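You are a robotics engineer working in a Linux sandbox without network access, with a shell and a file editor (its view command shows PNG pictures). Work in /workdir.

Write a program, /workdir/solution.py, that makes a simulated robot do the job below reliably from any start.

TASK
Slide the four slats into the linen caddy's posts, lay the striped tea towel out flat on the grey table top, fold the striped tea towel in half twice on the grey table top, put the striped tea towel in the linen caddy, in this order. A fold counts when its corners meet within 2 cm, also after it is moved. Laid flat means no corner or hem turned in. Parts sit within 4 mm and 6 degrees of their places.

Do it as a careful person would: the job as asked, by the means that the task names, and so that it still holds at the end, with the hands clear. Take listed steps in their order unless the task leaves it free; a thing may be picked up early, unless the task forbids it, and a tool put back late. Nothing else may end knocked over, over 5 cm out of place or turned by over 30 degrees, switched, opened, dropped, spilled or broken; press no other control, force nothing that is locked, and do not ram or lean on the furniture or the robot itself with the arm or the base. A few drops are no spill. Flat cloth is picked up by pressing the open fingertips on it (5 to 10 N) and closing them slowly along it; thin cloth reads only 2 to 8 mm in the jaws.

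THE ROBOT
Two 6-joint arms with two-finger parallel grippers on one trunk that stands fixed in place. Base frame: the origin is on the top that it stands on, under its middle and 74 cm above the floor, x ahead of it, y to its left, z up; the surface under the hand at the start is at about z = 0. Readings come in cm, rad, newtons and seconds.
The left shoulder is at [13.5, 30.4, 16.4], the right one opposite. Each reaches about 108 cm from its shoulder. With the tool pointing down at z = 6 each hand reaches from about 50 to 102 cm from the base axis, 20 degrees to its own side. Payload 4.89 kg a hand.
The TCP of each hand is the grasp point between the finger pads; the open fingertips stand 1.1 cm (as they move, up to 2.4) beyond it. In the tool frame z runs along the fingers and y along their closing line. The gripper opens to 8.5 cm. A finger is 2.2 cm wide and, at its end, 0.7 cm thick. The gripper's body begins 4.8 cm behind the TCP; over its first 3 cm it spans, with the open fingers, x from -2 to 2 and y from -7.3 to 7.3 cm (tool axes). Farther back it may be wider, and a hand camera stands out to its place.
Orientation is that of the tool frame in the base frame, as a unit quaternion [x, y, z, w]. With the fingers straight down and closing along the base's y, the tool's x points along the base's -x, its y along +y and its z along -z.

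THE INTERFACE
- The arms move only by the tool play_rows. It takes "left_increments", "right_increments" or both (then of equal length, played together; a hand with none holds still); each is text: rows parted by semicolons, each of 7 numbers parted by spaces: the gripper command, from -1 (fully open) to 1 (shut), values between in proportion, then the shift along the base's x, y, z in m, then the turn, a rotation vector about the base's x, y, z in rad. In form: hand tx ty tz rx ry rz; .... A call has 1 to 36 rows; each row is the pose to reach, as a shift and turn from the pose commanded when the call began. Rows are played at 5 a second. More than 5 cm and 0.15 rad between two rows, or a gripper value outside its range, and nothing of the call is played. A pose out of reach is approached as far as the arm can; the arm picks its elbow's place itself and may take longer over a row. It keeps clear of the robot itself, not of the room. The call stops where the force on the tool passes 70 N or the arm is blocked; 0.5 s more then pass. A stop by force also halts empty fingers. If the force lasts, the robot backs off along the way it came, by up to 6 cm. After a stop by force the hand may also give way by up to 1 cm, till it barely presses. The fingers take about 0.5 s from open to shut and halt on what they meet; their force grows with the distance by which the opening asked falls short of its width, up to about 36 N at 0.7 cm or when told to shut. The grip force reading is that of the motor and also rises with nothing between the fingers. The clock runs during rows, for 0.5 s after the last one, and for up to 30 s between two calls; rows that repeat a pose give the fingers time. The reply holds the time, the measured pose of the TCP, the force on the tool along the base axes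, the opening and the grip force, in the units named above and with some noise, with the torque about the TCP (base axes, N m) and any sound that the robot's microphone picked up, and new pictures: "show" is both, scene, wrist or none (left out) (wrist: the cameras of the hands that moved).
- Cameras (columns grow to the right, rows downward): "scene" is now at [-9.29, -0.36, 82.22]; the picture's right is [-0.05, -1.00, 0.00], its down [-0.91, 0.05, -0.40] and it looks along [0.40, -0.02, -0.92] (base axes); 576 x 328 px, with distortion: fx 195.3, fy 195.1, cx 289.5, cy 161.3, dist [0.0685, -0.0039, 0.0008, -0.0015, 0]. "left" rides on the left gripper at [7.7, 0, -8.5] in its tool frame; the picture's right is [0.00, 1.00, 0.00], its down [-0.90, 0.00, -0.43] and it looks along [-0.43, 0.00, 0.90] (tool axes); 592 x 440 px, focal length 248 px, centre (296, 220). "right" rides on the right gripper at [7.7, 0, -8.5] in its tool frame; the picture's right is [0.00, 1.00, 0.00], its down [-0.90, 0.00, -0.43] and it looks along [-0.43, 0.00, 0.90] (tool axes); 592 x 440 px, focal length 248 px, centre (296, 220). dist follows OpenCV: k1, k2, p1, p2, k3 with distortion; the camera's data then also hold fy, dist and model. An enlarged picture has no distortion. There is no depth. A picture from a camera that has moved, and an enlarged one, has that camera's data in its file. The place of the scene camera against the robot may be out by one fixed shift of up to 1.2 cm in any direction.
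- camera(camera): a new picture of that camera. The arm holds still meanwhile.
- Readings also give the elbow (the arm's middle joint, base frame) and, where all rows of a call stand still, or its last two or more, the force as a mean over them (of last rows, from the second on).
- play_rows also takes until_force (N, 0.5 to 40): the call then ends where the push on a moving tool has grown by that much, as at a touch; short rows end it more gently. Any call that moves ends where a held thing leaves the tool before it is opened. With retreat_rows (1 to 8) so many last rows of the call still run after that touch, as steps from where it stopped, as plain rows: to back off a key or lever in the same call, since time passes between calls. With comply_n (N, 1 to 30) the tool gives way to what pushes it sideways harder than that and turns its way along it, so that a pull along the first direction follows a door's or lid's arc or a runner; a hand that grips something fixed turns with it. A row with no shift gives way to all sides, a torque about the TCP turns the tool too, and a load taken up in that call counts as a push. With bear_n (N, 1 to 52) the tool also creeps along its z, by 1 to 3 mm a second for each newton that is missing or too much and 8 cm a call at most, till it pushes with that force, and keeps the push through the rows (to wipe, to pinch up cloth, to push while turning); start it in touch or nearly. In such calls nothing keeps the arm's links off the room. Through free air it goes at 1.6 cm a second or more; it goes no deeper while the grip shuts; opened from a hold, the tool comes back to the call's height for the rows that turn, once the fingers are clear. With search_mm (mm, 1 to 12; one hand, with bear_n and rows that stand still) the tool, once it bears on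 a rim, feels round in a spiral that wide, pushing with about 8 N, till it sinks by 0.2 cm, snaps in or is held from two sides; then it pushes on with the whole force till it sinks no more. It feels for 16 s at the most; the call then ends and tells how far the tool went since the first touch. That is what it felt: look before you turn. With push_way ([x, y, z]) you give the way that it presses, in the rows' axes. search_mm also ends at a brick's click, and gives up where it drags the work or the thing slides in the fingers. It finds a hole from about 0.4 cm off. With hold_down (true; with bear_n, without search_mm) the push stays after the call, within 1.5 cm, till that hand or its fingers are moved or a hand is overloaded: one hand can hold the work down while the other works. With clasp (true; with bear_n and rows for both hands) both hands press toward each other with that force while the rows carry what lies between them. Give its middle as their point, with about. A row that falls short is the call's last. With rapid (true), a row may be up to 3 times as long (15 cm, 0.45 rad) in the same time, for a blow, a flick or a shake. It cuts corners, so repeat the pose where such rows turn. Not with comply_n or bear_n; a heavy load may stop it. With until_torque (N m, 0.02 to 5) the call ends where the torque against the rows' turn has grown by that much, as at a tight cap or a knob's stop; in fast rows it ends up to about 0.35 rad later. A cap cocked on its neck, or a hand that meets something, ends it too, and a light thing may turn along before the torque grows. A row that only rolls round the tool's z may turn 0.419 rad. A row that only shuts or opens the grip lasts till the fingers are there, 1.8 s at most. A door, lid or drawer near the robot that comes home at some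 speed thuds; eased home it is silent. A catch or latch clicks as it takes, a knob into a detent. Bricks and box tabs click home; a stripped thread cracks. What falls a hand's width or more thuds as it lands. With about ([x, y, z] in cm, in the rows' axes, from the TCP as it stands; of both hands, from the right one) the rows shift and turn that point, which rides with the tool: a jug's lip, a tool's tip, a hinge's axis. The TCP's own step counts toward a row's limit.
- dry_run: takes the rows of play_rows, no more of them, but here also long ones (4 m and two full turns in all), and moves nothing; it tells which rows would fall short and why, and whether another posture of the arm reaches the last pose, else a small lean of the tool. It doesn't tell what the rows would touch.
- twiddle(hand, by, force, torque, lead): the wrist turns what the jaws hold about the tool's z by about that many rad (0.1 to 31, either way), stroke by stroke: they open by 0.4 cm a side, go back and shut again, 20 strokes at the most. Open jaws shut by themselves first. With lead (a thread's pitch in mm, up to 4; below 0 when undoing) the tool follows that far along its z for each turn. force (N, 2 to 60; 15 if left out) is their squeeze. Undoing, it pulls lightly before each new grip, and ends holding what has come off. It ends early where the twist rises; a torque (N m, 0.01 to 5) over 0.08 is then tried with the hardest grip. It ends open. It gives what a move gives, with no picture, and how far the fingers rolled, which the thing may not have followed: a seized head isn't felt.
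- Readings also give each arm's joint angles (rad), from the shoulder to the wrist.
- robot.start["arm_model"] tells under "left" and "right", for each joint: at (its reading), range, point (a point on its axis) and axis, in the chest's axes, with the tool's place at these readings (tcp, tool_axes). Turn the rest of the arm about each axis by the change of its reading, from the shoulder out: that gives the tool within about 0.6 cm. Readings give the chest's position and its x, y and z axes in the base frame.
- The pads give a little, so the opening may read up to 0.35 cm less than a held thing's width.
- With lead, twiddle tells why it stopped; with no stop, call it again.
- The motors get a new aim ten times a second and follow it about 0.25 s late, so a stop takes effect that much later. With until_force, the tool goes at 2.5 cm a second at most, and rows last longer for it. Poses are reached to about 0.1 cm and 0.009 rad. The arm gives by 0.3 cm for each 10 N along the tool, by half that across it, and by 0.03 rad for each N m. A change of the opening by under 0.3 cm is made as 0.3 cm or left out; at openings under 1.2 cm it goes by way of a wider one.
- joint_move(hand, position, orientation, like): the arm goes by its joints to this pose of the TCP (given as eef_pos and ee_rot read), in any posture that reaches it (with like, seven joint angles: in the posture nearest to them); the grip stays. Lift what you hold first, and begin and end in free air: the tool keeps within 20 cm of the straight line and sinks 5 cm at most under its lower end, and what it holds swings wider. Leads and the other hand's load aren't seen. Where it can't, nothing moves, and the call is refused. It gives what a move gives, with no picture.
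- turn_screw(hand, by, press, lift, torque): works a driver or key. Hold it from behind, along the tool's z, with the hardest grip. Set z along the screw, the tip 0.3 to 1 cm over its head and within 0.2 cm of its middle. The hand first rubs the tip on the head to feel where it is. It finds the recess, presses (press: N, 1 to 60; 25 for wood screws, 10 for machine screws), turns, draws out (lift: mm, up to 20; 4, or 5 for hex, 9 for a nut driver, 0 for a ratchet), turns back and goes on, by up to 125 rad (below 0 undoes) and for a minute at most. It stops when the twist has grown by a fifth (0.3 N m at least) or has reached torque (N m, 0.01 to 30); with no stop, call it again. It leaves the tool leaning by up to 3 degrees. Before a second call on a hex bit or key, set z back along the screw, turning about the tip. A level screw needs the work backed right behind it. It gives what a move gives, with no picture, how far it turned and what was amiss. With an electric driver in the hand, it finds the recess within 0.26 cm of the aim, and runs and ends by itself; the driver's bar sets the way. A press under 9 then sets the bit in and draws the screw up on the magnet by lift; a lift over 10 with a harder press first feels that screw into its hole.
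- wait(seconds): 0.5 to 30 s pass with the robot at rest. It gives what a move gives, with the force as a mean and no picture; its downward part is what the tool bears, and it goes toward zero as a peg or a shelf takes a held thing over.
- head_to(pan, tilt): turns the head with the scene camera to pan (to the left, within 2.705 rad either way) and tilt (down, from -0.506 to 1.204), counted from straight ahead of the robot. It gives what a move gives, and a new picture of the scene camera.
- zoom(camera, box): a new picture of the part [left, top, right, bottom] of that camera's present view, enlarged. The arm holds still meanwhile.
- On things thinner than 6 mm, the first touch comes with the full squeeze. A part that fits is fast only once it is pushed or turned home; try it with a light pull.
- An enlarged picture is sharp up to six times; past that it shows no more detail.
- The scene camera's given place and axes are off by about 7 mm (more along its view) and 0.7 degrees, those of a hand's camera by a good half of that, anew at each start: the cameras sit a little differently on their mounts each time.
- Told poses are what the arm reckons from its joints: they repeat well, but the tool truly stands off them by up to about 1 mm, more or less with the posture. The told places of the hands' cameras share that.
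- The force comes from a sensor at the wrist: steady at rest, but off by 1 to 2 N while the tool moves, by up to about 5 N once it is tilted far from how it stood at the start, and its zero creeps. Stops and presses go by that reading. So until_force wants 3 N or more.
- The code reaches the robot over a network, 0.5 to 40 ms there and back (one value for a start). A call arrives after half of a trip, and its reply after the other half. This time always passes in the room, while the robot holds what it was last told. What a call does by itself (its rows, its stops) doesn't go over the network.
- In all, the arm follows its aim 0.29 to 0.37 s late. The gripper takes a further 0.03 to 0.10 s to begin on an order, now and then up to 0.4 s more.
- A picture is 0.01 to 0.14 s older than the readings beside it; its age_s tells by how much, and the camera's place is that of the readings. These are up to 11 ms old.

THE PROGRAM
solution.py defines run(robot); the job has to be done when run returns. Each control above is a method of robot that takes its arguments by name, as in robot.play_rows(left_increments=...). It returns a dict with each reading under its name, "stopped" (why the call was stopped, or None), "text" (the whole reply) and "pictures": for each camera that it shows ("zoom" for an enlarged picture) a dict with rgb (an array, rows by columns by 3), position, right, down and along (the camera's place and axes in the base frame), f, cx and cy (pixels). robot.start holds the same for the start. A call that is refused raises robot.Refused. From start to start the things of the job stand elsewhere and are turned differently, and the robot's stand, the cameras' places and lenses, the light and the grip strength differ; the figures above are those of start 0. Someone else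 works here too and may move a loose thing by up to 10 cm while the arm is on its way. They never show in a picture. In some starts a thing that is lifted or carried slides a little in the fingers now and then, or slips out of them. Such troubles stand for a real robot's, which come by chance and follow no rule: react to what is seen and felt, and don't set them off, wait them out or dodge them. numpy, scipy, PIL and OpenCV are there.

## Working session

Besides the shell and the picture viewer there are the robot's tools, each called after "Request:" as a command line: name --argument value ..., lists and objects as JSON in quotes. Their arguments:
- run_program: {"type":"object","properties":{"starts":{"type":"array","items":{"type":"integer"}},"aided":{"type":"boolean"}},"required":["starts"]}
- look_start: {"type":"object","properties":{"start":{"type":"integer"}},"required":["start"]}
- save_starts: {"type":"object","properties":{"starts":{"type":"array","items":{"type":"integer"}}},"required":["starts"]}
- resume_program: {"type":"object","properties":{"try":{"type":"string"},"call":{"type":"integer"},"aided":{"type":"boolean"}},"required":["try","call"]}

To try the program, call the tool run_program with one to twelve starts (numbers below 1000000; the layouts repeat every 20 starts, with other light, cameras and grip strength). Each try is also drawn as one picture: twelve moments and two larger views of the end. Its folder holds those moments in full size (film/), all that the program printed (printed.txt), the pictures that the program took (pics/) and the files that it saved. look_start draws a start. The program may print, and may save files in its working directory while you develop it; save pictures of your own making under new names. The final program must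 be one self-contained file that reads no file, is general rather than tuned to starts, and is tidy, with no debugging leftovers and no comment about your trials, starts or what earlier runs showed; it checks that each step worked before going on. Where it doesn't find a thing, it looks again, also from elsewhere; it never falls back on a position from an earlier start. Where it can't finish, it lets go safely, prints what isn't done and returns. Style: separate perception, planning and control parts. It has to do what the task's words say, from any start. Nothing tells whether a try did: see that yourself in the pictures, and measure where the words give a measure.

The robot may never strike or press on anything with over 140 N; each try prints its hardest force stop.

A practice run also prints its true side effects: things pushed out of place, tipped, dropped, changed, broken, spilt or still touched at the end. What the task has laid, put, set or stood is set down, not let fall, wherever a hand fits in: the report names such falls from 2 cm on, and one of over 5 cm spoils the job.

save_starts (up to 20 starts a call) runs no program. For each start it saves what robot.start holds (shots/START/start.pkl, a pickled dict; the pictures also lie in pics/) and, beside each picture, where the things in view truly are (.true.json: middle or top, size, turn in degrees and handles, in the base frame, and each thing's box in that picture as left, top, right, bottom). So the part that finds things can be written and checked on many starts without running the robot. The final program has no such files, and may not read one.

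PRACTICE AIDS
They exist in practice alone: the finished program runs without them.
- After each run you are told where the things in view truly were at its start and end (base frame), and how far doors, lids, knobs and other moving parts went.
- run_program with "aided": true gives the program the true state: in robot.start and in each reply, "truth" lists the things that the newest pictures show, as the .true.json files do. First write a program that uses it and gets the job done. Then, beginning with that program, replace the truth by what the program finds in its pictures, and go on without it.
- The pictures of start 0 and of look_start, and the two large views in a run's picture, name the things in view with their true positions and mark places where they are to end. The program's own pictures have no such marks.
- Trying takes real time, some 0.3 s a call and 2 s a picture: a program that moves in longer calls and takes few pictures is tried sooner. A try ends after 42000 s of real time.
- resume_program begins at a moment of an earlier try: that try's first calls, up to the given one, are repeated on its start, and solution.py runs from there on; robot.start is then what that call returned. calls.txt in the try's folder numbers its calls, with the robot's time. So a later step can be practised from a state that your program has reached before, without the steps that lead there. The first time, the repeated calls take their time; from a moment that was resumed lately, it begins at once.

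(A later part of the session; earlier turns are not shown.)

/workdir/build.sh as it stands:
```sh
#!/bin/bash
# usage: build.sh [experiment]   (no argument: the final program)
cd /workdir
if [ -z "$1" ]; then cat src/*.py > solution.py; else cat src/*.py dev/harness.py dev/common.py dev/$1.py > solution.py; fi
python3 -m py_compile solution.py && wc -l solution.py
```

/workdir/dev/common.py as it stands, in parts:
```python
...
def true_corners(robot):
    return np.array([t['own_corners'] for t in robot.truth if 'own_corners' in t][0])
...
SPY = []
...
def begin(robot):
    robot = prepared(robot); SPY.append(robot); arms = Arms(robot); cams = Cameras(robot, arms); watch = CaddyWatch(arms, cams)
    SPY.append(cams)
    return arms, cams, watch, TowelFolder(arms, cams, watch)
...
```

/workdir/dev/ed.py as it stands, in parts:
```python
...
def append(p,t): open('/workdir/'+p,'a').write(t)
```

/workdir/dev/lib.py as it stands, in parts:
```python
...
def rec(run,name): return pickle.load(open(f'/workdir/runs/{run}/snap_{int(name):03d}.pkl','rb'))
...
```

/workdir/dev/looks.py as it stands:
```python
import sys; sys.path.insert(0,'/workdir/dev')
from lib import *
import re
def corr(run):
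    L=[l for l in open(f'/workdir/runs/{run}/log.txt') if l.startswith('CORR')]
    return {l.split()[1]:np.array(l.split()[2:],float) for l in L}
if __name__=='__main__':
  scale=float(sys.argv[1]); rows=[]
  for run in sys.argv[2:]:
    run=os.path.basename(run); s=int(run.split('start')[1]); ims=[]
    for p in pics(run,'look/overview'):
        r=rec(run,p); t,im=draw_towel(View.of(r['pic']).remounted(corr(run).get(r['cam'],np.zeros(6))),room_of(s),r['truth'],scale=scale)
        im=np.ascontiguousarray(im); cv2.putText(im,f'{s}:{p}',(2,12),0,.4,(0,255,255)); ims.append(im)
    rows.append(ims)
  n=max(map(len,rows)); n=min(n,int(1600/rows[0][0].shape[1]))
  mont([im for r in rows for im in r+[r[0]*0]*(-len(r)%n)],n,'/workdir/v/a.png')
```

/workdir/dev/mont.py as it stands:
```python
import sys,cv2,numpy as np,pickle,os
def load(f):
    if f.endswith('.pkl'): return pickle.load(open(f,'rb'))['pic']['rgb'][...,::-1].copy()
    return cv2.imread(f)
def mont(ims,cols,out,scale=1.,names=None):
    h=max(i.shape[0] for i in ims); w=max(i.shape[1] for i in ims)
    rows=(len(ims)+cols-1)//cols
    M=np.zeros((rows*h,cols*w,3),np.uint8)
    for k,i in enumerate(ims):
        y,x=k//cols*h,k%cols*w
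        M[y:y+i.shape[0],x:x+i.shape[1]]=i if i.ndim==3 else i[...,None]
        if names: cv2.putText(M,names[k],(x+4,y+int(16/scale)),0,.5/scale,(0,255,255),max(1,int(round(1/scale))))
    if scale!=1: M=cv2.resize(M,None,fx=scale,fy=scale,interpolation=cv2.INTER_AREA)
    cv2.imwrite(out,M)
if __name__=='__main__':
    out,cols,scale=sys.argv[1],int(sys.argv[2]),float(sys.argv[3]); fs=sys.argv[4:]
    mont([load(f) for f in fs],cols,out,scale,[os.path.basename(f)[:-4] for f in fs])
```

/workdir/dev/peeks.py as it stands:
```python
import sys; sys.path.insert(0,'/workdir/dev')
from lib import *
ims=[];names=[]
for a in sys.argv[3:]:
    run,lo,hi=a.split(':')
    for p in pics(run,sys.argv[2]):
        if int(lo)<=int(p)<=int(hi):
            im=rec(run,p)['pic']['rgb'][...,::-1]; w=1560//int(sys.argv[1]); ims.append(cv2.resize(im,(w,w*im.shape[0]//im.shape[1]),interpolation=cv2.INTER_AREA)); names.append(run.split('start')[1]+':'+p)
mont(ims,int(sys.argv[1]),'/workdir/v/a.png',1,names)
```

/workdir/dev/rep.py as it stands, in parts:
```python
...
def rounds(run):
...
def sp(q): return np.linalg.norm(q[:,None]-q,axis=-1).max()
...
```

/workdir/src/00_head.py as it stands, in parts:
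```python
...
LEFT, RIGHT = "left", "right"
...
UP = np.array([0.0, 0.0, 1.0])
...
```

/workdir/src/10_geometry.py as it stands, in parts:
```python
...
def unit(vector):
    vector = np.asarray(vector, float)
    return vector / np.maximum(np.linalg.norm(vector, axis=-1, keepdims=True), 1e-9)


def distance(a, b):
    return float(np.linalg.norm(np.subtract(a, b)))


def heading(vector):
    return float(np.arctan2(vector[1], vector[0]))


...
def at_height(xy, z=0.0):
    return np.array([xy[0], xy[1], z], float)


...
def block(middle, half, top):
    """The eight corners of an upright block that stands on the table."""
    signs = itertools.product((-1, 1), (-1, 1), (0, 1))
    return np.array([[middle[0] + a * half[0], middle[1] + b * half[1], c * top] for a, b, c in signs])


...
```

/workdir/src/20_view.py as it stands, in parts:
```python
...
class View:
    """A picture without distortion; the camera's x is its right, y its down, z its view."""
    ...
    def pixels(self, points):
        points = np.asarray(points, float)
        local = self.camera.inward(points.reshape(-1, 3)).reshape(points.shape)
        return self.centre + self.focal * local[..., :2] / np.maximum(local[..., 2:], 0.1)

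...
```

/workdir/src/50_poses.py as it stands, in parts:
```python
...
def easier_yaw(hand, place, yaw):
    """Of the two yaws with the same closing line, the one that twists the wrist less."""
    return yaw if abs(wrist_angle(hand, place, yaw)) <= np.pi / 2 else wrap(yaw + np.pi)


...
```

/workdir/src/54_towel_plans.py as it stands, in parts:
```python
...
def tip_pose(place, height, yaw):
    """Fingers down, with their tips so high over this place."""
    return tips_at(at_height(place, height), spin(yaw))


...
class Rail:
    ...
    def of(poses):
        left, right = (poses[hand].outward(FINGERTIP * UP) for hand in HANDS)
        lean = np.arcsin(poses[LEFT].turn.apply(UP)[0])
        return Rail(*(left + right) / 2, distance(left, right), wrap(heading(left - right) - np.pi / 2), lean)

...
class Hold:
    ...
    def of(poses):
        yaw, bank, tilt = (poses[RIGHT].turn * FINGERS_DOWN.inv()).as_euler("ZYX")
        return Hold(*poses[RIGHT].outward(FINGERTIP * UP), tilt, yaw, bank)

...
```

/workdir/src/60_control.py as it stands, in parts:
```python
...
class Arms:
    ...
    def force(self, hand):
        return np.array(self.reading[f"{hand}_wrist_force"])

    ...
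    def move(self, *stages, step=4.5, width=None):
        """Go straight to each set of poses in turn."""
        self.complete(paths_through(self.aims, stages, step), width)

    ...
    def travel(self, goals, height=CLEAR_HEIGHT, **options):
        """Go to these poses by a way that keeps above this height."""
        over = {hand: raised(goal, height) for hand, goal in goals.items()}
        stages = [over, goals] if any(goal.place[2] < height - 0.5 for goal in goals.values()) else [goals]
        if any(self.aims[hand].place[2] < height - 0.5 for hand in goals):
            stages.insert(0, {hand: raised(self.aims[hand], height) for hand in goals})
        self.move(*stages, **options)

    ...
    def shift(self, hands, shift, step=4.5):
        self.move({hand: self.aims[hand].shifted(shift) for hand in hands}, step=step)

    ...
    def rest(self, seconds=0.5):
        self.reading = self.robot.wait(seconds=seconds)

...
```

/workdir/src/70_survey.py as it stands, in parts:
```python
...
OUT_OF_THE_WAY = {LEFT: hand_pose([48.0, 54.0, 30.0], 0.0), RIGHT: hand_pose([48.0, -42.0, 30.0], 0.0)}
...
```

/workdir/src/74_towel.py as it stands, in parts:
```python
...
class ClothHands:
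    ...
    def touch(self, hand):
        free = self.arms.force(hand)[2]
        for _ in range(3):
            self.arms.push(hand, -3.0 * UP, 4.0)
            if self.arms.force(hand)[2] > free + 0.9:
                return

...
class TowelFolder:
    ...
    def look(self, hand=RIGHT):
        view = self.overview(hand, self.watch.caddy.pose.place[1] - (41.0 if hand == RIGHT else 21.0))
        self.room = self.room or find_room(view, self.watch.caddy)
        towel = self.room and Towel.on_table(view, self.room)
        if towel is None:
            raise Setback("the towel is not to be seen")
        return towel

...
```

View /workdir/v/a.png

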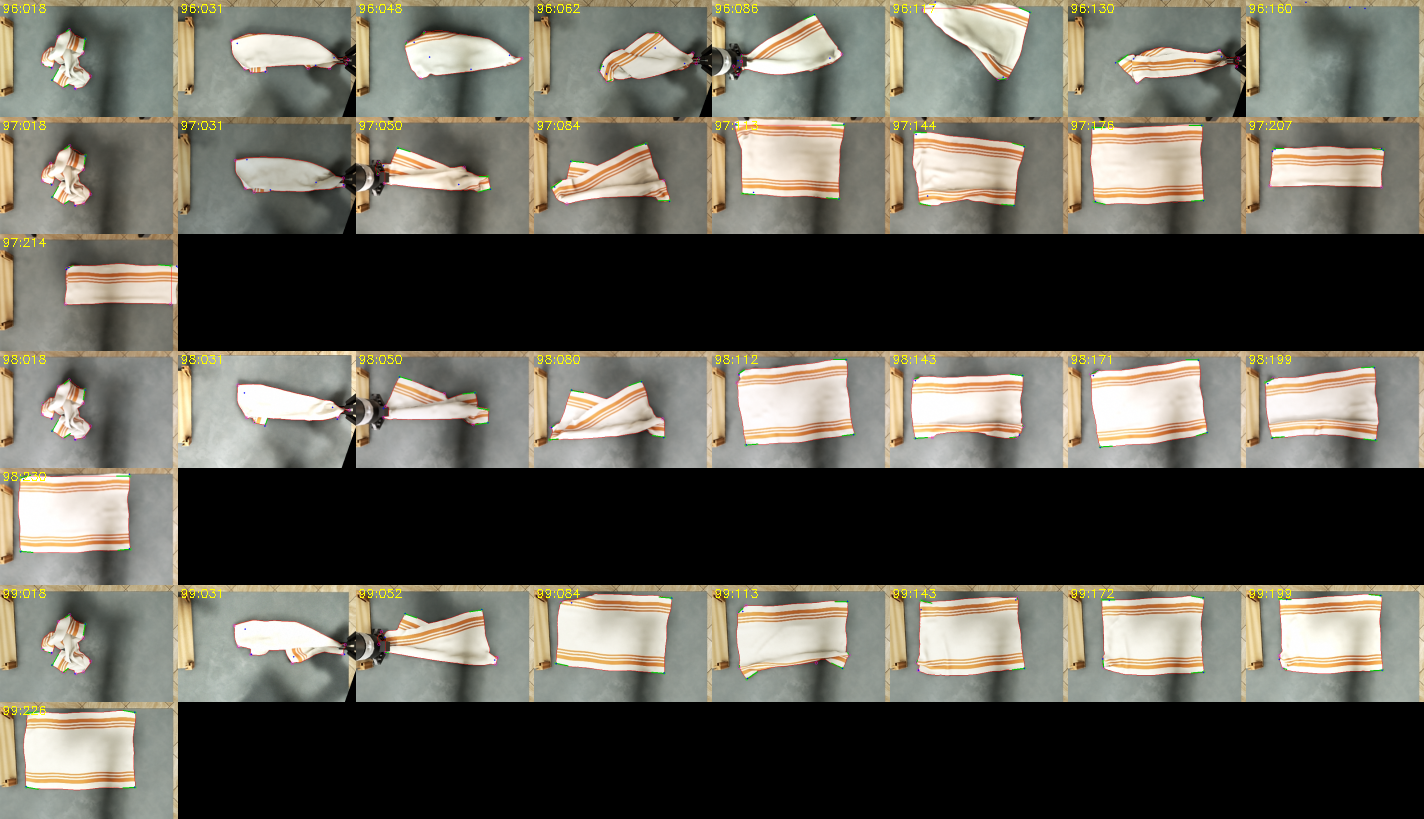

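```bash
cd /workdir; python3 dev/looks.py 0.33 runs/060_start10[0-7]
```

```text
(no output)
```

View /workdir/v/a.png

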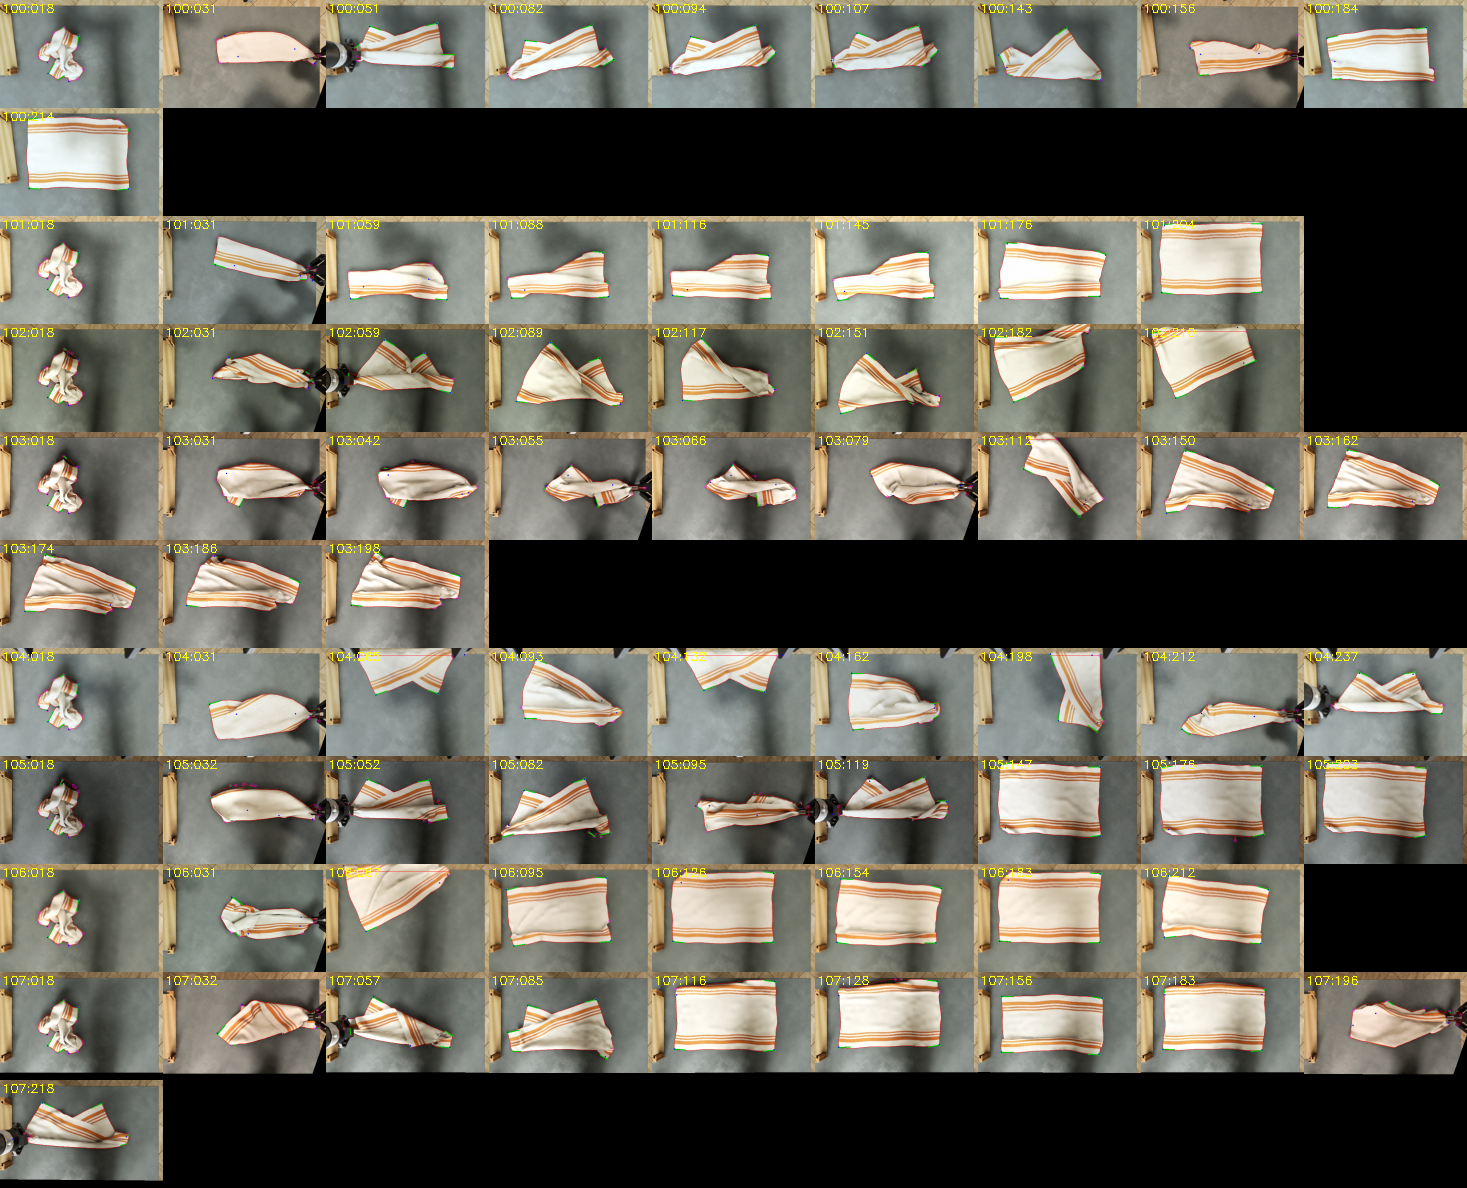

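```bash
cd /workdir; cp -r src old/src_v6; for s in 97 98 99 100 101 105 106 107; do echo == $s; grep -A1 "PIC right go/.*overview" runs/060_start$s/log.txt | grep -v "^--" | paste - - | sed 's/PIC right [^ ]*//; s/oblong.*\]\] \[/ [/; s/\[[-0-9.]*, [-0-9.]*\], //g' | awk '/area (0.9|1\.)/' | cut -c1-230; done; cat dev/t20.py; cat dev/lib.py
```

```text
== 97
#176  ([[65.8, -54.3, 0.1], [34.5, -55.0, 0.2], [34.1, -10.0, 1.4], [64.3, -9.1, 1.0]], 1.0, 1.4)	TOWEL  area 1.04 size [31.07 45.93 31.55 45.73] uneven 1.2  [(1.03), (1.07), (1.07), (0.95)]
== 98
#112  ([[65.6, -54.5, 0.1], [34.5, -57.6, 0.7], [30.3, -12.9, 1.2], [59.4, -9.9, 1.0]], 1.0, 1.2)	TOWEL  area 1.03 size [30.09 45.5  31.54 45.59] uneven 1.3  [(1.02), (1.06), (0.6), (1.01)]
#171  ([[65.5, -53.0, 0.1], [35.3, -56.5, 0.7], [29.2, -12.0, 0.1], [59.0, -9.1, 2.1]], 1.0, 2.1)	TOWEL  area 1.03 size [30.7  45.39 30.74 45.18] uneven 1.5  [(0.96), (1.05), (0.67), (1.01)]
#230  ([[66.7, -52.5, 0.1], [35.6, -52.5, 0.9], [34.5, -7.2, 0.1], [64.5, -8.4, 2.2]], 1.0, 2.2)	TOWEL  area 1.03 size [31.03 45.5  30.83 45.91] uneven 1.1  [(1.04), (1.1), (0.83), (1.02)]
== 99
#84  ([[63.9, -55.9, 0.1], [32.6, -52.8, 0.3], [36.6, -7.8, 0.3], [61.9, -14.3, 0.1]], 0.97, 1.8)	TOWEL  area 0.99 size [25.99 46.14 31.59 45.3 ] uneven 2.8  [(1.06), (1.04), (1.04)]
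#143  ([[63.1, -51.0, 0.1], [34.6, -54.6, 0.4], [33.9, -10.5, 0.8], [59.1, -11.5, 0.1]], 0.89, 2.1)	TOWEL  area 0.93 size [29.14 40.61 29.8  44.55] uneven 2.3  [(1.05), (0.95)]
#172  ([[64.0, -54.9, 0.1], [33.0, -55.0, 0.4], [38.5, -13.1, 0.6], [62.9, -15.8, 0.1]], 0.91, 2.5)	TOWEL  area 0.92 size [28.58 42.33 31.18 41.63] uneven 2.2  [(1.04), (1.02), (1.06), (0.63)]
#199  ([[64.9, -54.8, 0.1], [33.8, -55.4, 0.4], [38.4, -12.5, 0.3], [63.3, -15.6, 0.1]], 0.91, 2.4)	TOWEL  area 0.93 size [29.26 42.49 31.28 41.72] uneven 1.8  [(1.03), (0.99), (0.98), (0.31)]
#226  ([[65.0, -54.8, 0.1], [33.8, -54.8, 0.4], [34.0, -9.4, 0.3], [64.1, -10.4, 1.3]], 1.0, 1.4)	TOWEL  area 1.03 size [30.87 45.05 31.34 45.69] uneven 1.3  [(1.04), (1.0), (0.93), (1.04)]
== 100
#214  ([[32.5, -47.0, 0.2], [60.2, -43.0, 0.1], [64.1, -1.2, 0.1], [32.7, -1.8, 0.1]], 1.0, 0.9)	TOWEL  area 1.03 size [31.54 45.67 28.34 45.41] uneven 3.1  [(1.06), (0.35), (0.99), (1.01)]
== 101
#204  ([[65.7, -53.5, 1.1], [34.7, -53.6, 0.1], [34.6, -7.9, 0.1], [64.9, -9.2, 1.3]], 1.0, 1.3)	TOWEL  area 1.03 size [31.13 45.62 31.31 45.82] uneven 1.4  [(1.03), (1.06), (0.92), (1.06)]
== 105
#147  ([[33.0, -54.1, 0.3], [64.1, -54.1, 0.1], [65.0, -8.7, 0.1], [36.7, -11.0, 0.1]], 1.0, 1.3)	TOWEL  area 1.03 size [28.9  45.52 31.5  45.98] uneven 2.3  [(0.96), (1.1), (0.94)]
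#176  ([[33.4, -54.1, 0.3], [64.5, -53.2, 0.1], [64.1, -7.9, 0.1], [36.0, -11.1, 0.1]], 1.0, 1.3)	TOWEL  area 1.03 size [28.5  45.61 31.41 46.17] uneven 3.2  [(0.98), (0.98), (1.0)]
#203  ([[32.7, -53.2, 0.3], [63.8, -54.0, 0.1], [65.8, -8.8, 0.1], [37.4, -10.2, 0.1]], 1.0, 1.3)	TOWEL  area 1.03 size [28.88 45.57 31.27 46.27] uneven 2.4  [(0.96), (1.02), (0.98)]
== 106
#126  ([[65.1, -53.9, 0.6], [33.8, -53.6, 0.1], [34.1, -8.1, 0.1], [60.9, -11.8, 0.1]], 1.0, 1.2)	TOWEL  area 1.03 size [28.29 45.66 31.79 45.6 ] uneven 3.2  [(1.06), (1.03), (1.01)]
#154  ([[58.1, -56.0, 0.6], [33.5, -53.6, 0.1], [33.7, -8.6, 0.1], [62.5, -10.3, 0.1]], 0.89, 2.8)	TOWEL  area 0.91 size [28.98 46.22 25.08 45.22] uneven 1.4  [(1.07), (1.02), (1.03), (1.01)]
#183  ([[64.8, -54.2, 0.9], [33.7, -53.8, 0.1], [34.2, -8.4, 0.1], [62.0, -12.3, 0.1]], 1.0, 1.1)	TOWEL  area 1.03 size [28.19 45.87 31.52 45.6 ] uneven 3.1  [(1.08), (1.0), (1.02)]
== 107
#116  ([[29.4, -8.7, 0.1], [54.0, -9.8, 0.1], [60.1, -54.5, 0.2], [29.1, -54.1, 0.6]], 0.95, 1.6)	TOWEL  area 0.98 size [27.51 45.74 31.31 45.82] uneven 1.6  [(1.02), (1.01), (1.03)]
#128  ([[30.3, -9.3, 0.1], [53.6, -9.5, 0.1], [60.2, -54.1, 0.3], [31.4, -55.0, 0.6]], 0.9, 2.3)	TOWEL  area 0.95 size [26.96 45.53 29.24 45.89] uneven 2.5  [(1.05), (1.01), (1.05)]
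#183  ([[29.2, -8.6, 0.1], [54.0, -9.5, 0.1], [54.1, -53.5, 0.1], [28.9, -53.5, 0.4]], 0.93, 1.7)	TOWEL  area 0.96 size [27.94 45.61 28.38 45.14] uneven 2.8  [(0.99), (0.42), (1.07)]
import glob,re,ast,numpy as np,sys
for run in sorted(glob.glob('/workdir/runs/'+(sys.argv[1] if len(sys.argv)>1 else '0')+'*')):
    try: L=open(run+'/log.txt').read().split('\n')
    except: continue
    out=[];c=None;pend=None
    for l in L:
        m=re.search(r'^#(\d+) PIC .*?(\(\[\[.*\))$',l)
        if m:
            c,o,z=ast.literal_eval(m.group(2)); c=np.array(c)
            if pend and o>0.9:
                flip,i,z0=pend; rest=[k for k in range(4) if k not in i]
                out.append('%s held %s->%s rest %s->%s'%('FLIP' if flip else 'same',z0[i],c[i,2],z0[rest],c[rest,2]))
            pend=None
        if 'hem_ends {' in l and c is not None:
            C=[np.array(ast.literal_eval('['+x+']')) for x in re.findall(r'Corner\((\[[^]]*\], \[[^]]*\], \[[^]]*\])',l)]
            if len(C)<2: continue
            d=C[0][0]-C[1][0]; n=np.array([d[1],-d[0]]); flip=(C[0][2]+C[1][2])@n<0
            pend=(flip,[int(np.argmin(np.linalg.norm(c[:,:2]-k[0],axis=1))) for k in C],c[:,2].copy())
    for o in out: print(run[14:],o)
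import glob,pickle,json,sys,time,os
for _f in sorted(glob.glob('/workdir/src/*.py')): exec(compile(open(_f).read(),_f,'exec'),globals())
from mont import mont
np.set_printoptions(precision=3,suppress=True,linewidth=170)
def snap(run,name): return View.of(pickle.load(open(f'/workdir/runs/{run}/snap_{name}.pkl','rb'))['pic'])
def truth0(s): return json.load(open(f'/workdir/shots/{s%20}/pics/000_scene.true.json'))['things']
def drawm(m,pose,s=2):
    im=cv2.resize(m.view.rgb[...,::-1],None,fx=s,fy=s,interpolation=cv2.INTER_CUBIC); e=m.errors(pose)
    for p,q,x in zip(m.view.pixels(pose.outward(m.points)),m.pixels,e):
        cv2.circle(im,tuple(np.round((p+.5)*s-.5).astype(int).tolist()),1,(255,0,0) if abs(x)<1 else (0,0,255),-1)
    return im
def rec(run,name): return pickle.load(open(f'/workdir/runs/{run}/snap_{int(name):03d}.pkl','rb'))
def tagged(run,tag):
    L=open(f'/workdir/runs/{run}/log.txt').read().split('\n')
    return ['%03d'%int(L[i-1].split()[0][1:]) for i,l in enumerate(L) if l.startswith(tag)]
def pics(run,pat=''):
    return ['%03d'%int(l.split()[0][1:]) for l in open(f'/workdir/runs/{run}/log.txt') if ' PIC ' in l and pat in l]
def u8(x,lo=0,hi=1): return np.clip((np.asarray(x,float)-lo)/(hi-lo)*255,0,255).astype(np.uint8)
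def room_of(s):
    T=truth0(s); c=[t for t in T if t['name']=='linen caddy'][0]; tb=[t for t in T if 'table' in t['name']][0]
    return Room(tb['top'][0]+39.5,tb['top'][1]-59.45,caddy_body(Pose(at_height(c['centre']),spin(np.radians(c['yaw']-90)))))
def draw_towel(v,room,truth=None,box=((-46,3),(-2,72)),scale=1.):
    rgb,seen=v.from_above(TOWEL_MAP,CLOTH_TOP); im=rgb[...,::-1].astype(np.uint8).copy(); im[~seen]=0; t=Towel.on_table(v,room)
    px=lambda p: tuple(int(round(x)) for x in TOWEL_MAP.cells(p)[::-1])
    if t:
        cv2.polylines(im,[np.array([px(p) for p in t.outline])],True,(0,0,255),1)
        for c in t.corners:
            cv2.circle(im,px(c.place),4,(0,255,0) if c.is_true else (255,0,255),1)
            if c.score>0: cv2.line(im,px(c.place),px(c.place+5*c.score*c.hem),(0,200,0),2)
    for th in truth or []:
        for c in th.get('own_corners',[]): cv2.circle(im,px(c),2,(255,0,0),-1)
    a=TOWEL_MAP.cells([room.far+box[0][0],room.right+box[1][0]]).astype(int).clip(0); b=TOWEL_MAP.cells([room.far+box[0][1],room.right+box[1][1]]).astype(int)
    im=im[a[0]:b[0],a[1]:b[1]][::-1,::-1]
    return t,cv2.resize(im,None,fx=scale,fy=scale,interpolation=cv2.INTER_AREA)
```

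```bash
cd /workdir/dev; cat > t24.py <<'E'
import sys; sys.path.insert(0,'/workdir/dev')
from lib import *
ims=[];names=[]
for a in sys.argv[1:]:
    run,p=a.split(':'); r=rec(run,p); v=View.of(r['pic'])
    c=np.array([t['own_corners'] for t in r['truth'] if 'own_corners' in t][0])
    for k in range(4):
        q=v.pixels(c[k]+3*unit(c.mean(0)-c[k])); h=int(7*v.focal/distance(v.camera.place,c[k]))
        im=cv2.getRectSubPix(np.ascontiguousarray(v.rgb[...,::-1]),(2*h,2*h),tuple(map(float,q)))
        ims.append(cv2.resize(im,(190,190),interpolation=cv2.INTER_CUBIC)); names.append('%s:%s z%.1f'%(run.split('start')[1],p,c[k,2]))
mont(ims,8,'/workdir/v/a.png',1,names)
E
python3 t24.py 060_start97:176 060_start98:112 060_start98:171 060_start98:230 060_start99:226 060_start101:204 060_start105:147 060_start106:183; python3 -c "
import pickle;r=pickle.load(open('/workdir/runs/060_start97/snap_176.pkl','rb'));print([t for t in r['truth'] if 'own_corners' in t]); print(r['pic']['rgb'].shape)"
```

```text
[{'name': 'striped tea towel', 'centre': [49.3, -31.5, 0.1], 'corners': [[34.5, -55.0, 0.2], [65.8, -54.3, 0.1], [64.3, -9.1, 1.0], [34.1, -10.0, 1.4]], 'top_z': 1.4, 'own_corners': [[65.8, -54.3, 0.1], [34.5, -55.0, 0.2], [34.1, -10.0, 1.4], [64.3, -9.1, 1.0]], 'lies_open': 1.0}]
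(440, 592, 3)
```

View /workdir/v/a.png

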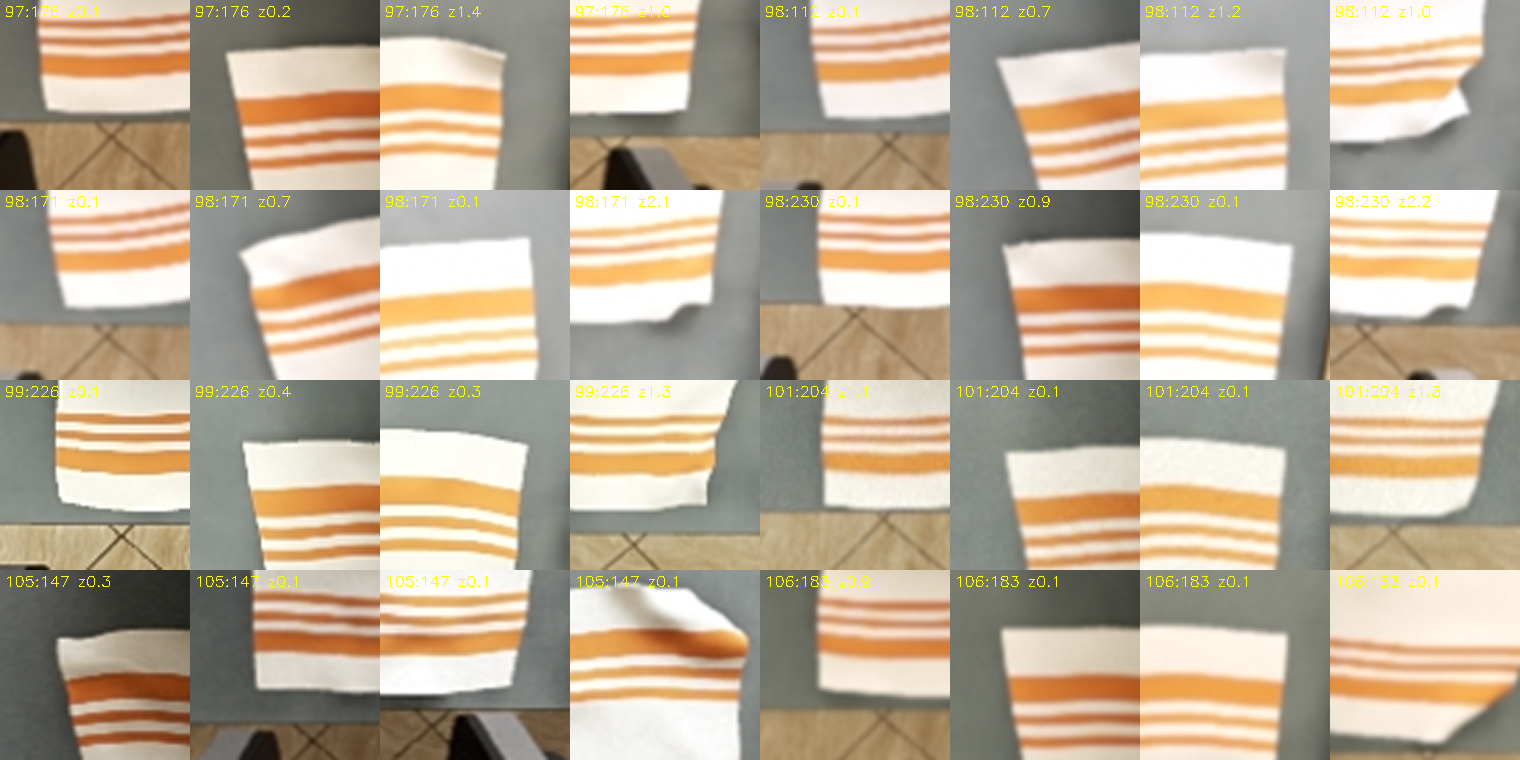

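```bash
cd /workdir; cat > dev/z1.py <<'E'
def go(robot):
    arms, cams, watch, f = begin(robot)
    def see(tag):
        cams.look('scene', block((50, -30), (20, 28), 0)); c = true_corners(SPY[0]); print(tag, c.tolist()); return c
    c = see('start')
    for mode in ('hover', 'press', 'hard'):
        for k in range(4):
            if c[k, 2] < 0.3: continue
            hand = LEFT if c[k, 1] > -30 else RIGHT
            inward = unit(np.sign((c.mean(0) - c[k])[:2]))
            yaw = easier_yaw(hand, c[k], heading(inward))
            start = tip_pose(c[k, :2] + 4.0 * inward, 1.5, yaw)
            arms.travel({hand: start}, width=1.2)
            f.hands.touch(hand)
            if mode == 'hover':
                arms.shift([hand], 0.15 * UP)
                arms.shift([hand], at_height(-7.0 * inward), step=1.0)
            elif mode == 'press':
                arms.shift([hand], 0.15 * UP)
                arms.shift([hand], at_height(-3.0 * inward), step=1.0)
                arms.shift([hand], -0.3 * UP)
            else:
                arms.shift([hand], 0.15 * UP)
                arms.shift([hand], at_height(-2.5 * inward), step=1.0)
                arms.shift([hand], -0.8 * UP); arms.rest(3.0)
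            print(mode, k, arms.force(hand))
            arms.shift([hand], 6 * UP)
        arms.travel(OUT_OF_THE_WAY)
        c = see(mode)
E
./build.sh z1
```

```text
2018 solution.py
```

Request:
resume_program --try "060_start98" --call 230 --aided true

```text
start 98: the program ran to its end; ended at 552 s after 41 calls; force stops 0; side effects: none; picture: runs/061_start98/film.png
truly, at the start (base frame, cm): linen caddy middle [45.5, 7.5, 3.2], turned 90.0 degrees; long green slat middle [45.8, 23.0, 3.3], turned -177.0 degrees; short green slat middle [45.6, 26.4, 3.3], turned -177.0 degrees; short green slat middle [45.5, 29.8, 3.3], turned -177.0 degrees; long green slat middle [45.3, 33.2, 3.3], turned -177.0 degrees; striped tea towel middle [44.3, -27.4, 2.1], its own corners [[32.4, -29.8, 0.1], [35.9, -20.3, 0.1], [41.0, -20.1, 0.1], [53.1, -34.0, 0.1]], 21% lying open; grey table top top [27.0, -11.0, 0.0], turned 90.0 degrees; linen caddy top [45.5, 7.5, 0.8], turned 90.0 degrees; slat rack middle [45.5, 28.1, 1.1], turned 93.0 degrees
truly, at the end (base frame, cm): linen caddy middle [45.5, 7.5, 3.2], turned 90.0 degrees; long green slat middle [45.8, 23.0, 3.3], turned -177.0 degrees; short green slat middle [45.6, 26.4, 3.3], turned -177.0 degrees; short green slat middle [45.5, 29.8, 3.3], turned -177.0 degrees; long green slat middle [45.3, 33.2, 3.3], turned -177.0 degrees; striped tea towel middle [52.7, -28.4, 0.1], its own corners [[67.9, -52.1, -0.1], [36.8, -51.0, 0.7], [38.4, -5.2, 0.1], [69.3, -7.4, 1.1]], 100% lying open; grey table top top [27.0, -11.0, 0.0], turned 90.0 degrees; linen caddy top [45.5, 7.5, 0.8], turned 90.0 degrees; slat rack middle [45.5, 28.1, 1.1], turned 93.0 degrees
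start [[66.7, -52.5, 0.1], [35.6, -52.5, 0.9], [34.5, -7.2, 0.1], [64.5, -8.4, 2.2]]
hover 1 [0.1 1.  0.3]
hover 3 [-0.5  0.3  0.2]
hover [[68.1, -48.6, -2.8], [39.3, -48.5, 0.8], [38.6, -4.3, 0.1], [69.2, -4.7, 1.2]]
press 1 [-1.4  1.4  8.1]
press 3 [-0.8  0.2  3.4]
press [[68.6, -50.5, -1.2], [37.8, -49.9, 0.7], [38.7, -4.3, 0.1], [69.8, -5.8, 0.1]]
hard 1 [-2.8  1.  18.4]
hard [[67.9, -52.1, -0.1], [36.8, -51.0, 0.7], [38.4, -5.2, 0.1], [69.3, -7.4, 1.1]]
```

```bash
cd /workdir; cat > dev/z1.py <<'E'
def go(robot):
    arms, cams, watch, f = begin(robot)
    def see(tag):
        cams.look('scene', block((50, -30), (20, 28), 0)); c = true_corners(SPY[0]); print(tag, c.tolist()); return c
    def close(hand, p): cams.look(hand, block(p, (6, 6), 2)); print('   ', true_corners(SPY[0])[k].tolist(), arms.force(hand))
    c = see('start')
    for k in (1, 3):
        hand = LEFT if c[k, 1] > -30 else RIGHT
        inward = unit(np.sign((c.mean(0) - c[k])[:2]))
        yaw = heading(-inward) if k == 3 else heading(inward) - np.pi / 2
        at = lambda inside, z: tip_pose(c[k, :2] + inside * inward, z, yaw)
        arms.travel({hand: at(3.0, 3.0)}, width=0.8); close(hand, c[k])
        spot = 0.5 if k == 1 else 0.0
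        arms.move({hand: at(3.0, 1.0)}, {hand: at(spot, 0.8)}, step=1.0); close(hand, c[k])
        for extra in (0.0, 0.3, 1.0):
            f.hands.touch(hand)
            arms.shift([hand], -extra * UP); arms.rest(1.0 + 3 * extra); close(hand, c[k])
            arms.move({hand: at(spot, 3.0)}); close(hand, c[k])
            arms.move({hand: at(spot, 1.0)})
        arms.shift([hand], 6 * UP)
    arms.travel(OUT_OF_THE_WAY)
    c = see('end')
E
./build.sh z1
```

```text
2011 solution.py
```

Request:
resume_program --try "060_start98" --call 230 --aided true

```text
start 98: the program ran to its end; ended at 545 s after 63 calls; force stops 1, the hardest at 119 N; side effects: none; picture: runs/062_start98/film.png
truly, at the start (base frame, cm): linen caddy middle [45.5, 7.5, 3.2], turned 90.0 degrees; long green slat middle [45.8, 23.0, 3.3], turned -177.0 degrees; short green slat middle [45.6, 26.4, 3.3], turned -177.0 degrees; short green slat middle [45.5, 29.8, 3.3], turned -177.0 degrees; long green slat middle [45.3, 33.2, 3.3], turned -177.0 degrees; striped tea towel middle [44.3, -27.4, 2.1], its own corners [[32.4, -29.8, 0.1], [35.9, -20.3, 0.1], [41.0, -20.1, 0.1], [53.1, -34.0, 0.1]], 21% lying open; grey table top top [27.0, -11.0, 0.0], turned 90.0 degrees; linen caddy top [45.5, 7.5, 0.8], turned 90.0 degrees; slat rack middle [45.5, 28.1, 1.1], turned 93.0 degrees
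truly, at the end (base frame, cm): linen caddy middle [45.5, 7.5, 3.2], turned 90.0 degrees; long green slat middle [45.8, 23.0, 3.3], turned -177.0 degrees; short green slat middle [45.6, 26.4, 3.3], turned -177.0 degrees; short green slat middle [45.5, 29.8, 3.3], turned -177.0 degrees; long green slat middle [45.3, 33.2, 3.3], turned -177.0 degrees; striped tea towel middle [50.3, -29.5, 0.1], its own corners [[66.7, -52.5, 0.1], [35.8, -52.8, 0.6], [34.6, -7.1, 0.1], [65.6, -7.3, 1.4]], 100% lying open; grey table top top [27.0, -11.0, 0.0], turned 90.0 degrees; linen caddy top [45.5, 7.5, 0.8], turned 90.0 degrees; slat rack middle [45.5, 28.1, 1.1], turned 93.0 degrees
start [[66.7, -52.5, 0.1], [35.6, -52.5, 0.9], [34.5, -7.2, 0.1], [64.5, -8.4, 2.2]]
    [35.6, -52.5, 0.9] [-0.4  0.1  0.9]
    [35.4, -52.6, 0.7] [-0.2  0.7  0.6]
    [35.4, -52.6, 0.1] [-0.1  0.1  1.4]
    [35.5, -52.6, 0.7] [-0.4  0.3 -0.1]
    [35.5, -52.7, 0.0] [-7.1  9.3 54.4]
    [35.6, -52.6, 0.7] [-0.1 -0.2 -0.2]
    [35.8, -52.8, 0.0] [-0.7 -0.6 -4. ]
    [35.8, -52.8, 0.6] [-0.5  0.3 -0.1]
    [64.5, -8.4, 2.2] [-0.2  0.5  0.4]
    [66.1, -6.9, 1.1] [-0.3  0.1 -0.3]
    [66.2, -6.9, 0.1] [0.  0.1 0.9]
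    [65.7, -7.3, 1.4] [-0.2  0.4 -0.1]
    [66.1, -7.1, 0.1] [0.3 0.8 5.6]
    [65.6, -7.3, 1.4] [-0.6  0.3  0.2]
    [66.0, -7.1, 0.1] [-2.6  2.7 19.4]
    [65.6, -7.3, 1.4] [-0.3  0.5 -0.1]
end [[66.7, -52.5, 0.1], [35.8, -52.8, 0.6], [34.6, -7.1, 0.1], [65.6, -7.3, 1.4]]
```

```bash
cd /workdir; python3 dev/peeks.py 8 close 062_start98:0:999
```

```text
(no output)
```

View /workdir/v/a.png

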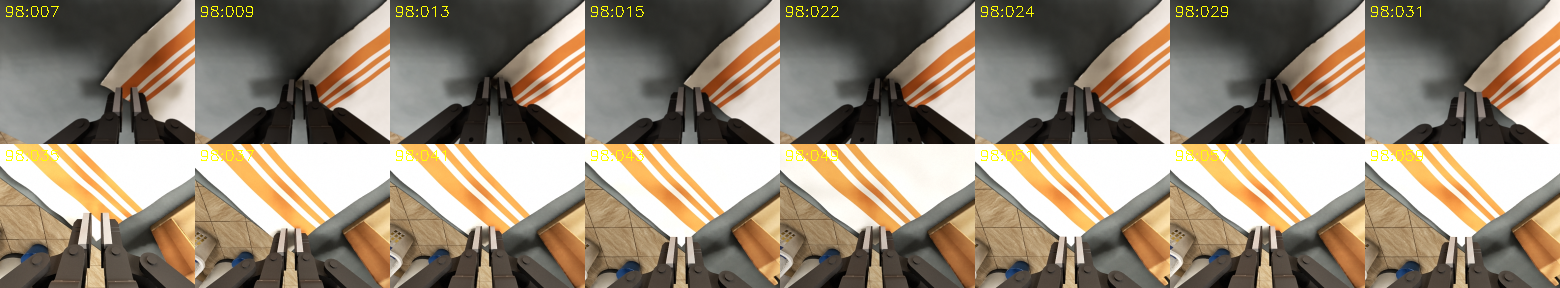

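```bash
cd /workdir; python3 dev/t20.py 059; cat > dev/t25.py <<'E'
import sys; sys.path.insert(0,'/workdir/dev')
from rep import *
for run in sorted(glob.glob('/workdir/runs/'+sys.argv[1]+'*')):
    for S in rounds(run):
        if 'fold2' not in S: continue
        i=S['i']; q=S['fold2'][0][i]; d=S['fold1'][0][i]
        print(run[23:],'flat z',S['flat'][0][i][:,2],'f1 z',d[:,2],'L',(d[0]-d[1])[:2],'R',(d[3]-d[2])[:2],'f2',f(q-q[0]*[1,1,0]),'3D %.1f 2D %.1f'%(sp(q),sp(q[:,:2])))
E
python3 dev/t25.py 059;python3 dev/t25.py 060
```

```text
059_start84 FLIP held [0.1 1.1]->[1.4 0.1] rest [1.2 1.7]->[0.1 1.5]
059_start84 FLIP held [0.3 1.4]->[1.2 0.1] rest [0.1 0.1]->[1.5 0.1]
059_start84 same held [1.2 0.1]->[1.  0.6] rest [1.5 0.1]->[1.5 0.1]
059_start85 FLIP held [1.5 0.1]->[0.9 1.2] rest [0.6 0.1]->[1.1 0.1]
059_start86 FLIP held [0.5 0.1]->[1.8 1.2] rest [0.1 0.8]->[2.2 0.7]
059_start86 FLIP held [0.7 2.2]->[0.1 0.1] rest [1.2 1.8]->[0.1 0.1]
059_start86 same held [0.1 0.1]->[0.1 0.2] rest [0.1 0.1]->[0.1 0.1]
059_start86 same held [0.1 0.2]->[0.1 0.4] rest [0.1 0.1]->[0.1 0.1]
059_start86 FLIP held [0.1 0.1]->[1.8 1.5] rest [0.4 0.1]->[0.1 1.2]
059_start86 FLIP held [0.1 0.1]->[1.8 1.3] rest [0.1 0.5]->[1.5 0.9]
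059_start86 FLIP held [0.9 1.5]->[0.2 0.1] rest [1.3 1.8]->[0.1 0.1]
059_start87 FLIP held [1.6 0.1]->[1.4 1. ] rest [0.1 0.1]->[1.1 0.1]
059_start87 FLIP held [0.1 1.1]->[1.2 0.2] rest [1.  1.4]->[0.1 0.4]
059_start87 FLIP held [0.4 0.1]->[1.3 1.2] rest [0.2 1.2]->[0.1 0.1]
059_start87 FLIP held [0.1 1.2]->[1.2 0.1] rest [0.5 2.4]->[0.4 1.2]
059_start88 FLIP held [0.3 1.2]->[1.3 0.1] rest [2.2 0.7]->[0.1 0.4]
059_start88 FLIP held [0.8 0.1]->[0.1 1.3] rest [0.1 1.6]->[0.1 1.3]
059_start89 FLIP held [0.6 0.1]->[1.3 1.2] rest [0.1 0.1]->[1.8 0.9]
059_start89 FLIP held [0.1 0.1]->[1.6 1.3] rest [0.2 0.1]->[1.6 0.1]
059_start90 FLIP held [1.5 0.1]->[0.7 1.3] rest [0.2 0.1]->[1.1 0.1]
059_start90 FLIP held [0.1 0.5]->[2.1 0.1] rest [0.1 0.1]->[0.6 0.1]
059_start91 FLIP held [0.1 1.3]->[1.3 0.1] rest [1.9 0.5]->[0.1 0.9]
059_start91 same held [1.3 0.1]->[1.1 0.1] rest [0.1 0.9]->[0.1 0.9]
059_start91 same held [1.1 0.1]->[1.1 0.1] rest [0.1 0.9]->[0.1 0.9]
059_start91 same held [1.1 0.1]->[1.  0.1] rest [0.1 0.9]->[0.1 0.9]
059_start92 FLIP held [1.1 0.1]->[0.1 1.3] rest [0.1 0.1]->[0.1 0.8]
059_start92 FLIP held [1.2 0.1]->[0.1 1.6] rest [0.3 1.5]->[0.1 0.1]
059_start92 same held [0.1 1.6]->[0.5 1.6] rest [0.1 0.1]->[0.1 0.1]
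059_start94 FLIP held [1.4 0.1]->[1.2 1.1] rest [0.1 0.1]->[1.1 0.1]
059_start94 FLIP held [0.1 1. ]->[0.2 0.1] rest [0.1 1. ]->[0.1 0.9]
059_start95 FLIP held [1.6 0.1]->[1.9 1.3] rest [0.1 0.1]->[1.2 0.1]
059_start95 FLIP held [1.5 0.5]->[1.  1.1] rest [0.8 0.1]->[0.8 0.1]
84 flat z [1.4 1.5 0.1 0.1] f1 z [0.1 1.5 0.1 0.1] L [0.1 2. ] R [0.5 1.2] f2 (0.0 0.0 0.1) (0.4 -1.4 1.0) (-0.3 -0.6 0.9) (0.6 -1.9 0.8) 3D 2.1 2D 2.0
84 flat z [1.  1.5 0.1 0.6] f1 z [0.1 1.7 0.1 0.1] L [ 3.6 -1.6] R [-0.8 -2.1] f2 (0.0 0.0 0.1) (-3.0 2.0 0.4) (-0.3 -2.9 1.2) (-1.0 -0.7 1.2) 3D 5.7 2D 5.6
85 flat z [0.9 0.1 1.1 1.2] f1 z [0.1 0.4 1.3 0.1] L [ 0.1 -0.2] R [-0.3 -0.6] f2 (0.0 0.0 0.1) (-0.2 0.2 0.2) (-1.0 -2.1 0.4) (0.1 0.1 1.9) 3D 2.9 2D 2.5
86 flat z [1.8 1.2 0.1 1.5] f1 z [0.1 1.7 0.2 0.1] L [0.7 1. ] R [2.5 0.4] f2 (0.0 0.0 0.1) (-0.3 -0.8 1.0) (-2.4 0.1 0.6) (-0.1 -0.6 1.5) 3D 2.6 2D 2.4
87 flat z [1.3 0.1 0.1 1.2] f1 z [0.1 0.2 0.2 0.1] L [ 0.1 -0.3] R [-1.1 -1.1] f2 (0.0 0.0 0.1) (-0.1 0.4 0.2) (-0.1 -0.6 0.6) (-1.6 0.7 1.2) 3D 2.1 2D 2.0
87 flat z [1.2 0.4 1.2 0.1] f1 z [0.1 0.5 1.5 0.2] L [ 0.3 -1.1] R [ 0.  -0.6] f2 (0.0 0.0 0.1) (-0.3 0.8 0.2) (-5.0 -1.0 0.5) (0.3 0.1 0.1) 3D 5.4 2D 5.4
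88 flat z [1.3 0.4 0.1 0.1] f1 z [0.1 0.5 0.1 0.1] L [-0.5  1.2] R [0.6 1.3] f2 (0.0 0.0 0.1) (0.6 -1.1 0.5) (-0.2 -0.4 1.0) (0.5 -1.8 0.9) 3D 2.0 2D 1.9
88 flat z [0.1 0.1 1.3 1.3] f1 z [0.2 0.2 1.8 0.1] L [-0.4  1. ] R [0.1 0.1] f2 (0.0 0.0 0.1) (0.5 -1.0 0.3) (-0.5 -0.7 0.4) (-0.5 -1.5 1.6) 3D 2.2 2D 1.6
89 flat z [1.3 0.9 1.8 1.2] f1 z [0.1 1.1 2.1 0.1] L [ 0.1 -0.4] R [ 0.2 -0.8] f2 (0.0 0.0 0.1) (0.1 0.4 0.5) (0.7 -0.5 0.4) (-0.6 0.3 1.9) 3D 2.1 2D 1.5
89 flat z [1.6 1.6 0.1 1.3] f1 z [0.1 1.5 0.5 0.1] L [ 1.5 -1. ] R [-0.5 -0.7] f2 (0.0 0.0 0.1) (-1.0 0.9 1.0) (0.4 -1.8 0.7) (-0.2 -1.0 1.5) 3D 3.1 2D 3.0
90 flat z [0.7 0.1 1.1 1.3] f1 z [0.5 0.6 1.3 0.1] L [ 0.1 -0.3] R [-0.6 -0.3] f2 (0.0 0.0 0.3) (-0.2 0.3 0.4) (0.7 -0.6 0.2) (-0.5 -0.2 1.8) 3D 2.0 2D 1.3
92 flat z [0.1 0.8 0.1 1.3] f1 z [1.  1.4 0.2 0.1] L [-0.1 -1. ] R [-0.5 -1.1] f2 (0.0 0.0 0.6) (0.1 0.7 0.9) (0.6 -0.8 1.0) (-0.2 0.0 1.5) 3D 1.6 2D 1.6
94 flat z [1.2 0.1 1.1 1.1] f1 z [0.1 0.6 1.3 0.1] L [0.1 0.8] R [2.9 0.7] f2 (0.0 0.0 0.1) (-0.1 -0.9 0.3) (-3.1 0.7 0.3) (-0.6 -0.2 1.0) 3D 3.4 2D 3.4
94 flat z [0.2 0.9 0.1 0.1] f1 z [0.1 1.  0.1 0.1] L [-0.3  1.1] R [0.6 0.9] f2 (0.0 0.0 0.1) (0.5 -0.8 0.7) (-0.1 -0.5 1.3) (0.5 -1.6 1.4) 3D 2.1 2D 1.7
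95 flat z [1.9 0.1 1.2 1.3] f1 z [0.1 0.2 1.4 0.1] L [ 0.2 -0.3] R [-0.7 -0.8] f2 (0.0 0.0 0.1) (-0.2 0.2 0.2) (0.6 -1.1 0.3) (-0.9 -0.2 1.8) 3D 2.3 2D 1.7
95 flat z [1.  0.8 0.1 1.1] f1 z [0.1 0.7 0.2 0.1] L [ 0.3 -0.7] R [-0.2 -0.6] f2 (0.0 0.0 0.1) (-0.3 0.6 0.7) (0.0 -0.9 0.7) (-0.4 -0.5 1.3) 3D 1.5 2D 1.5
```

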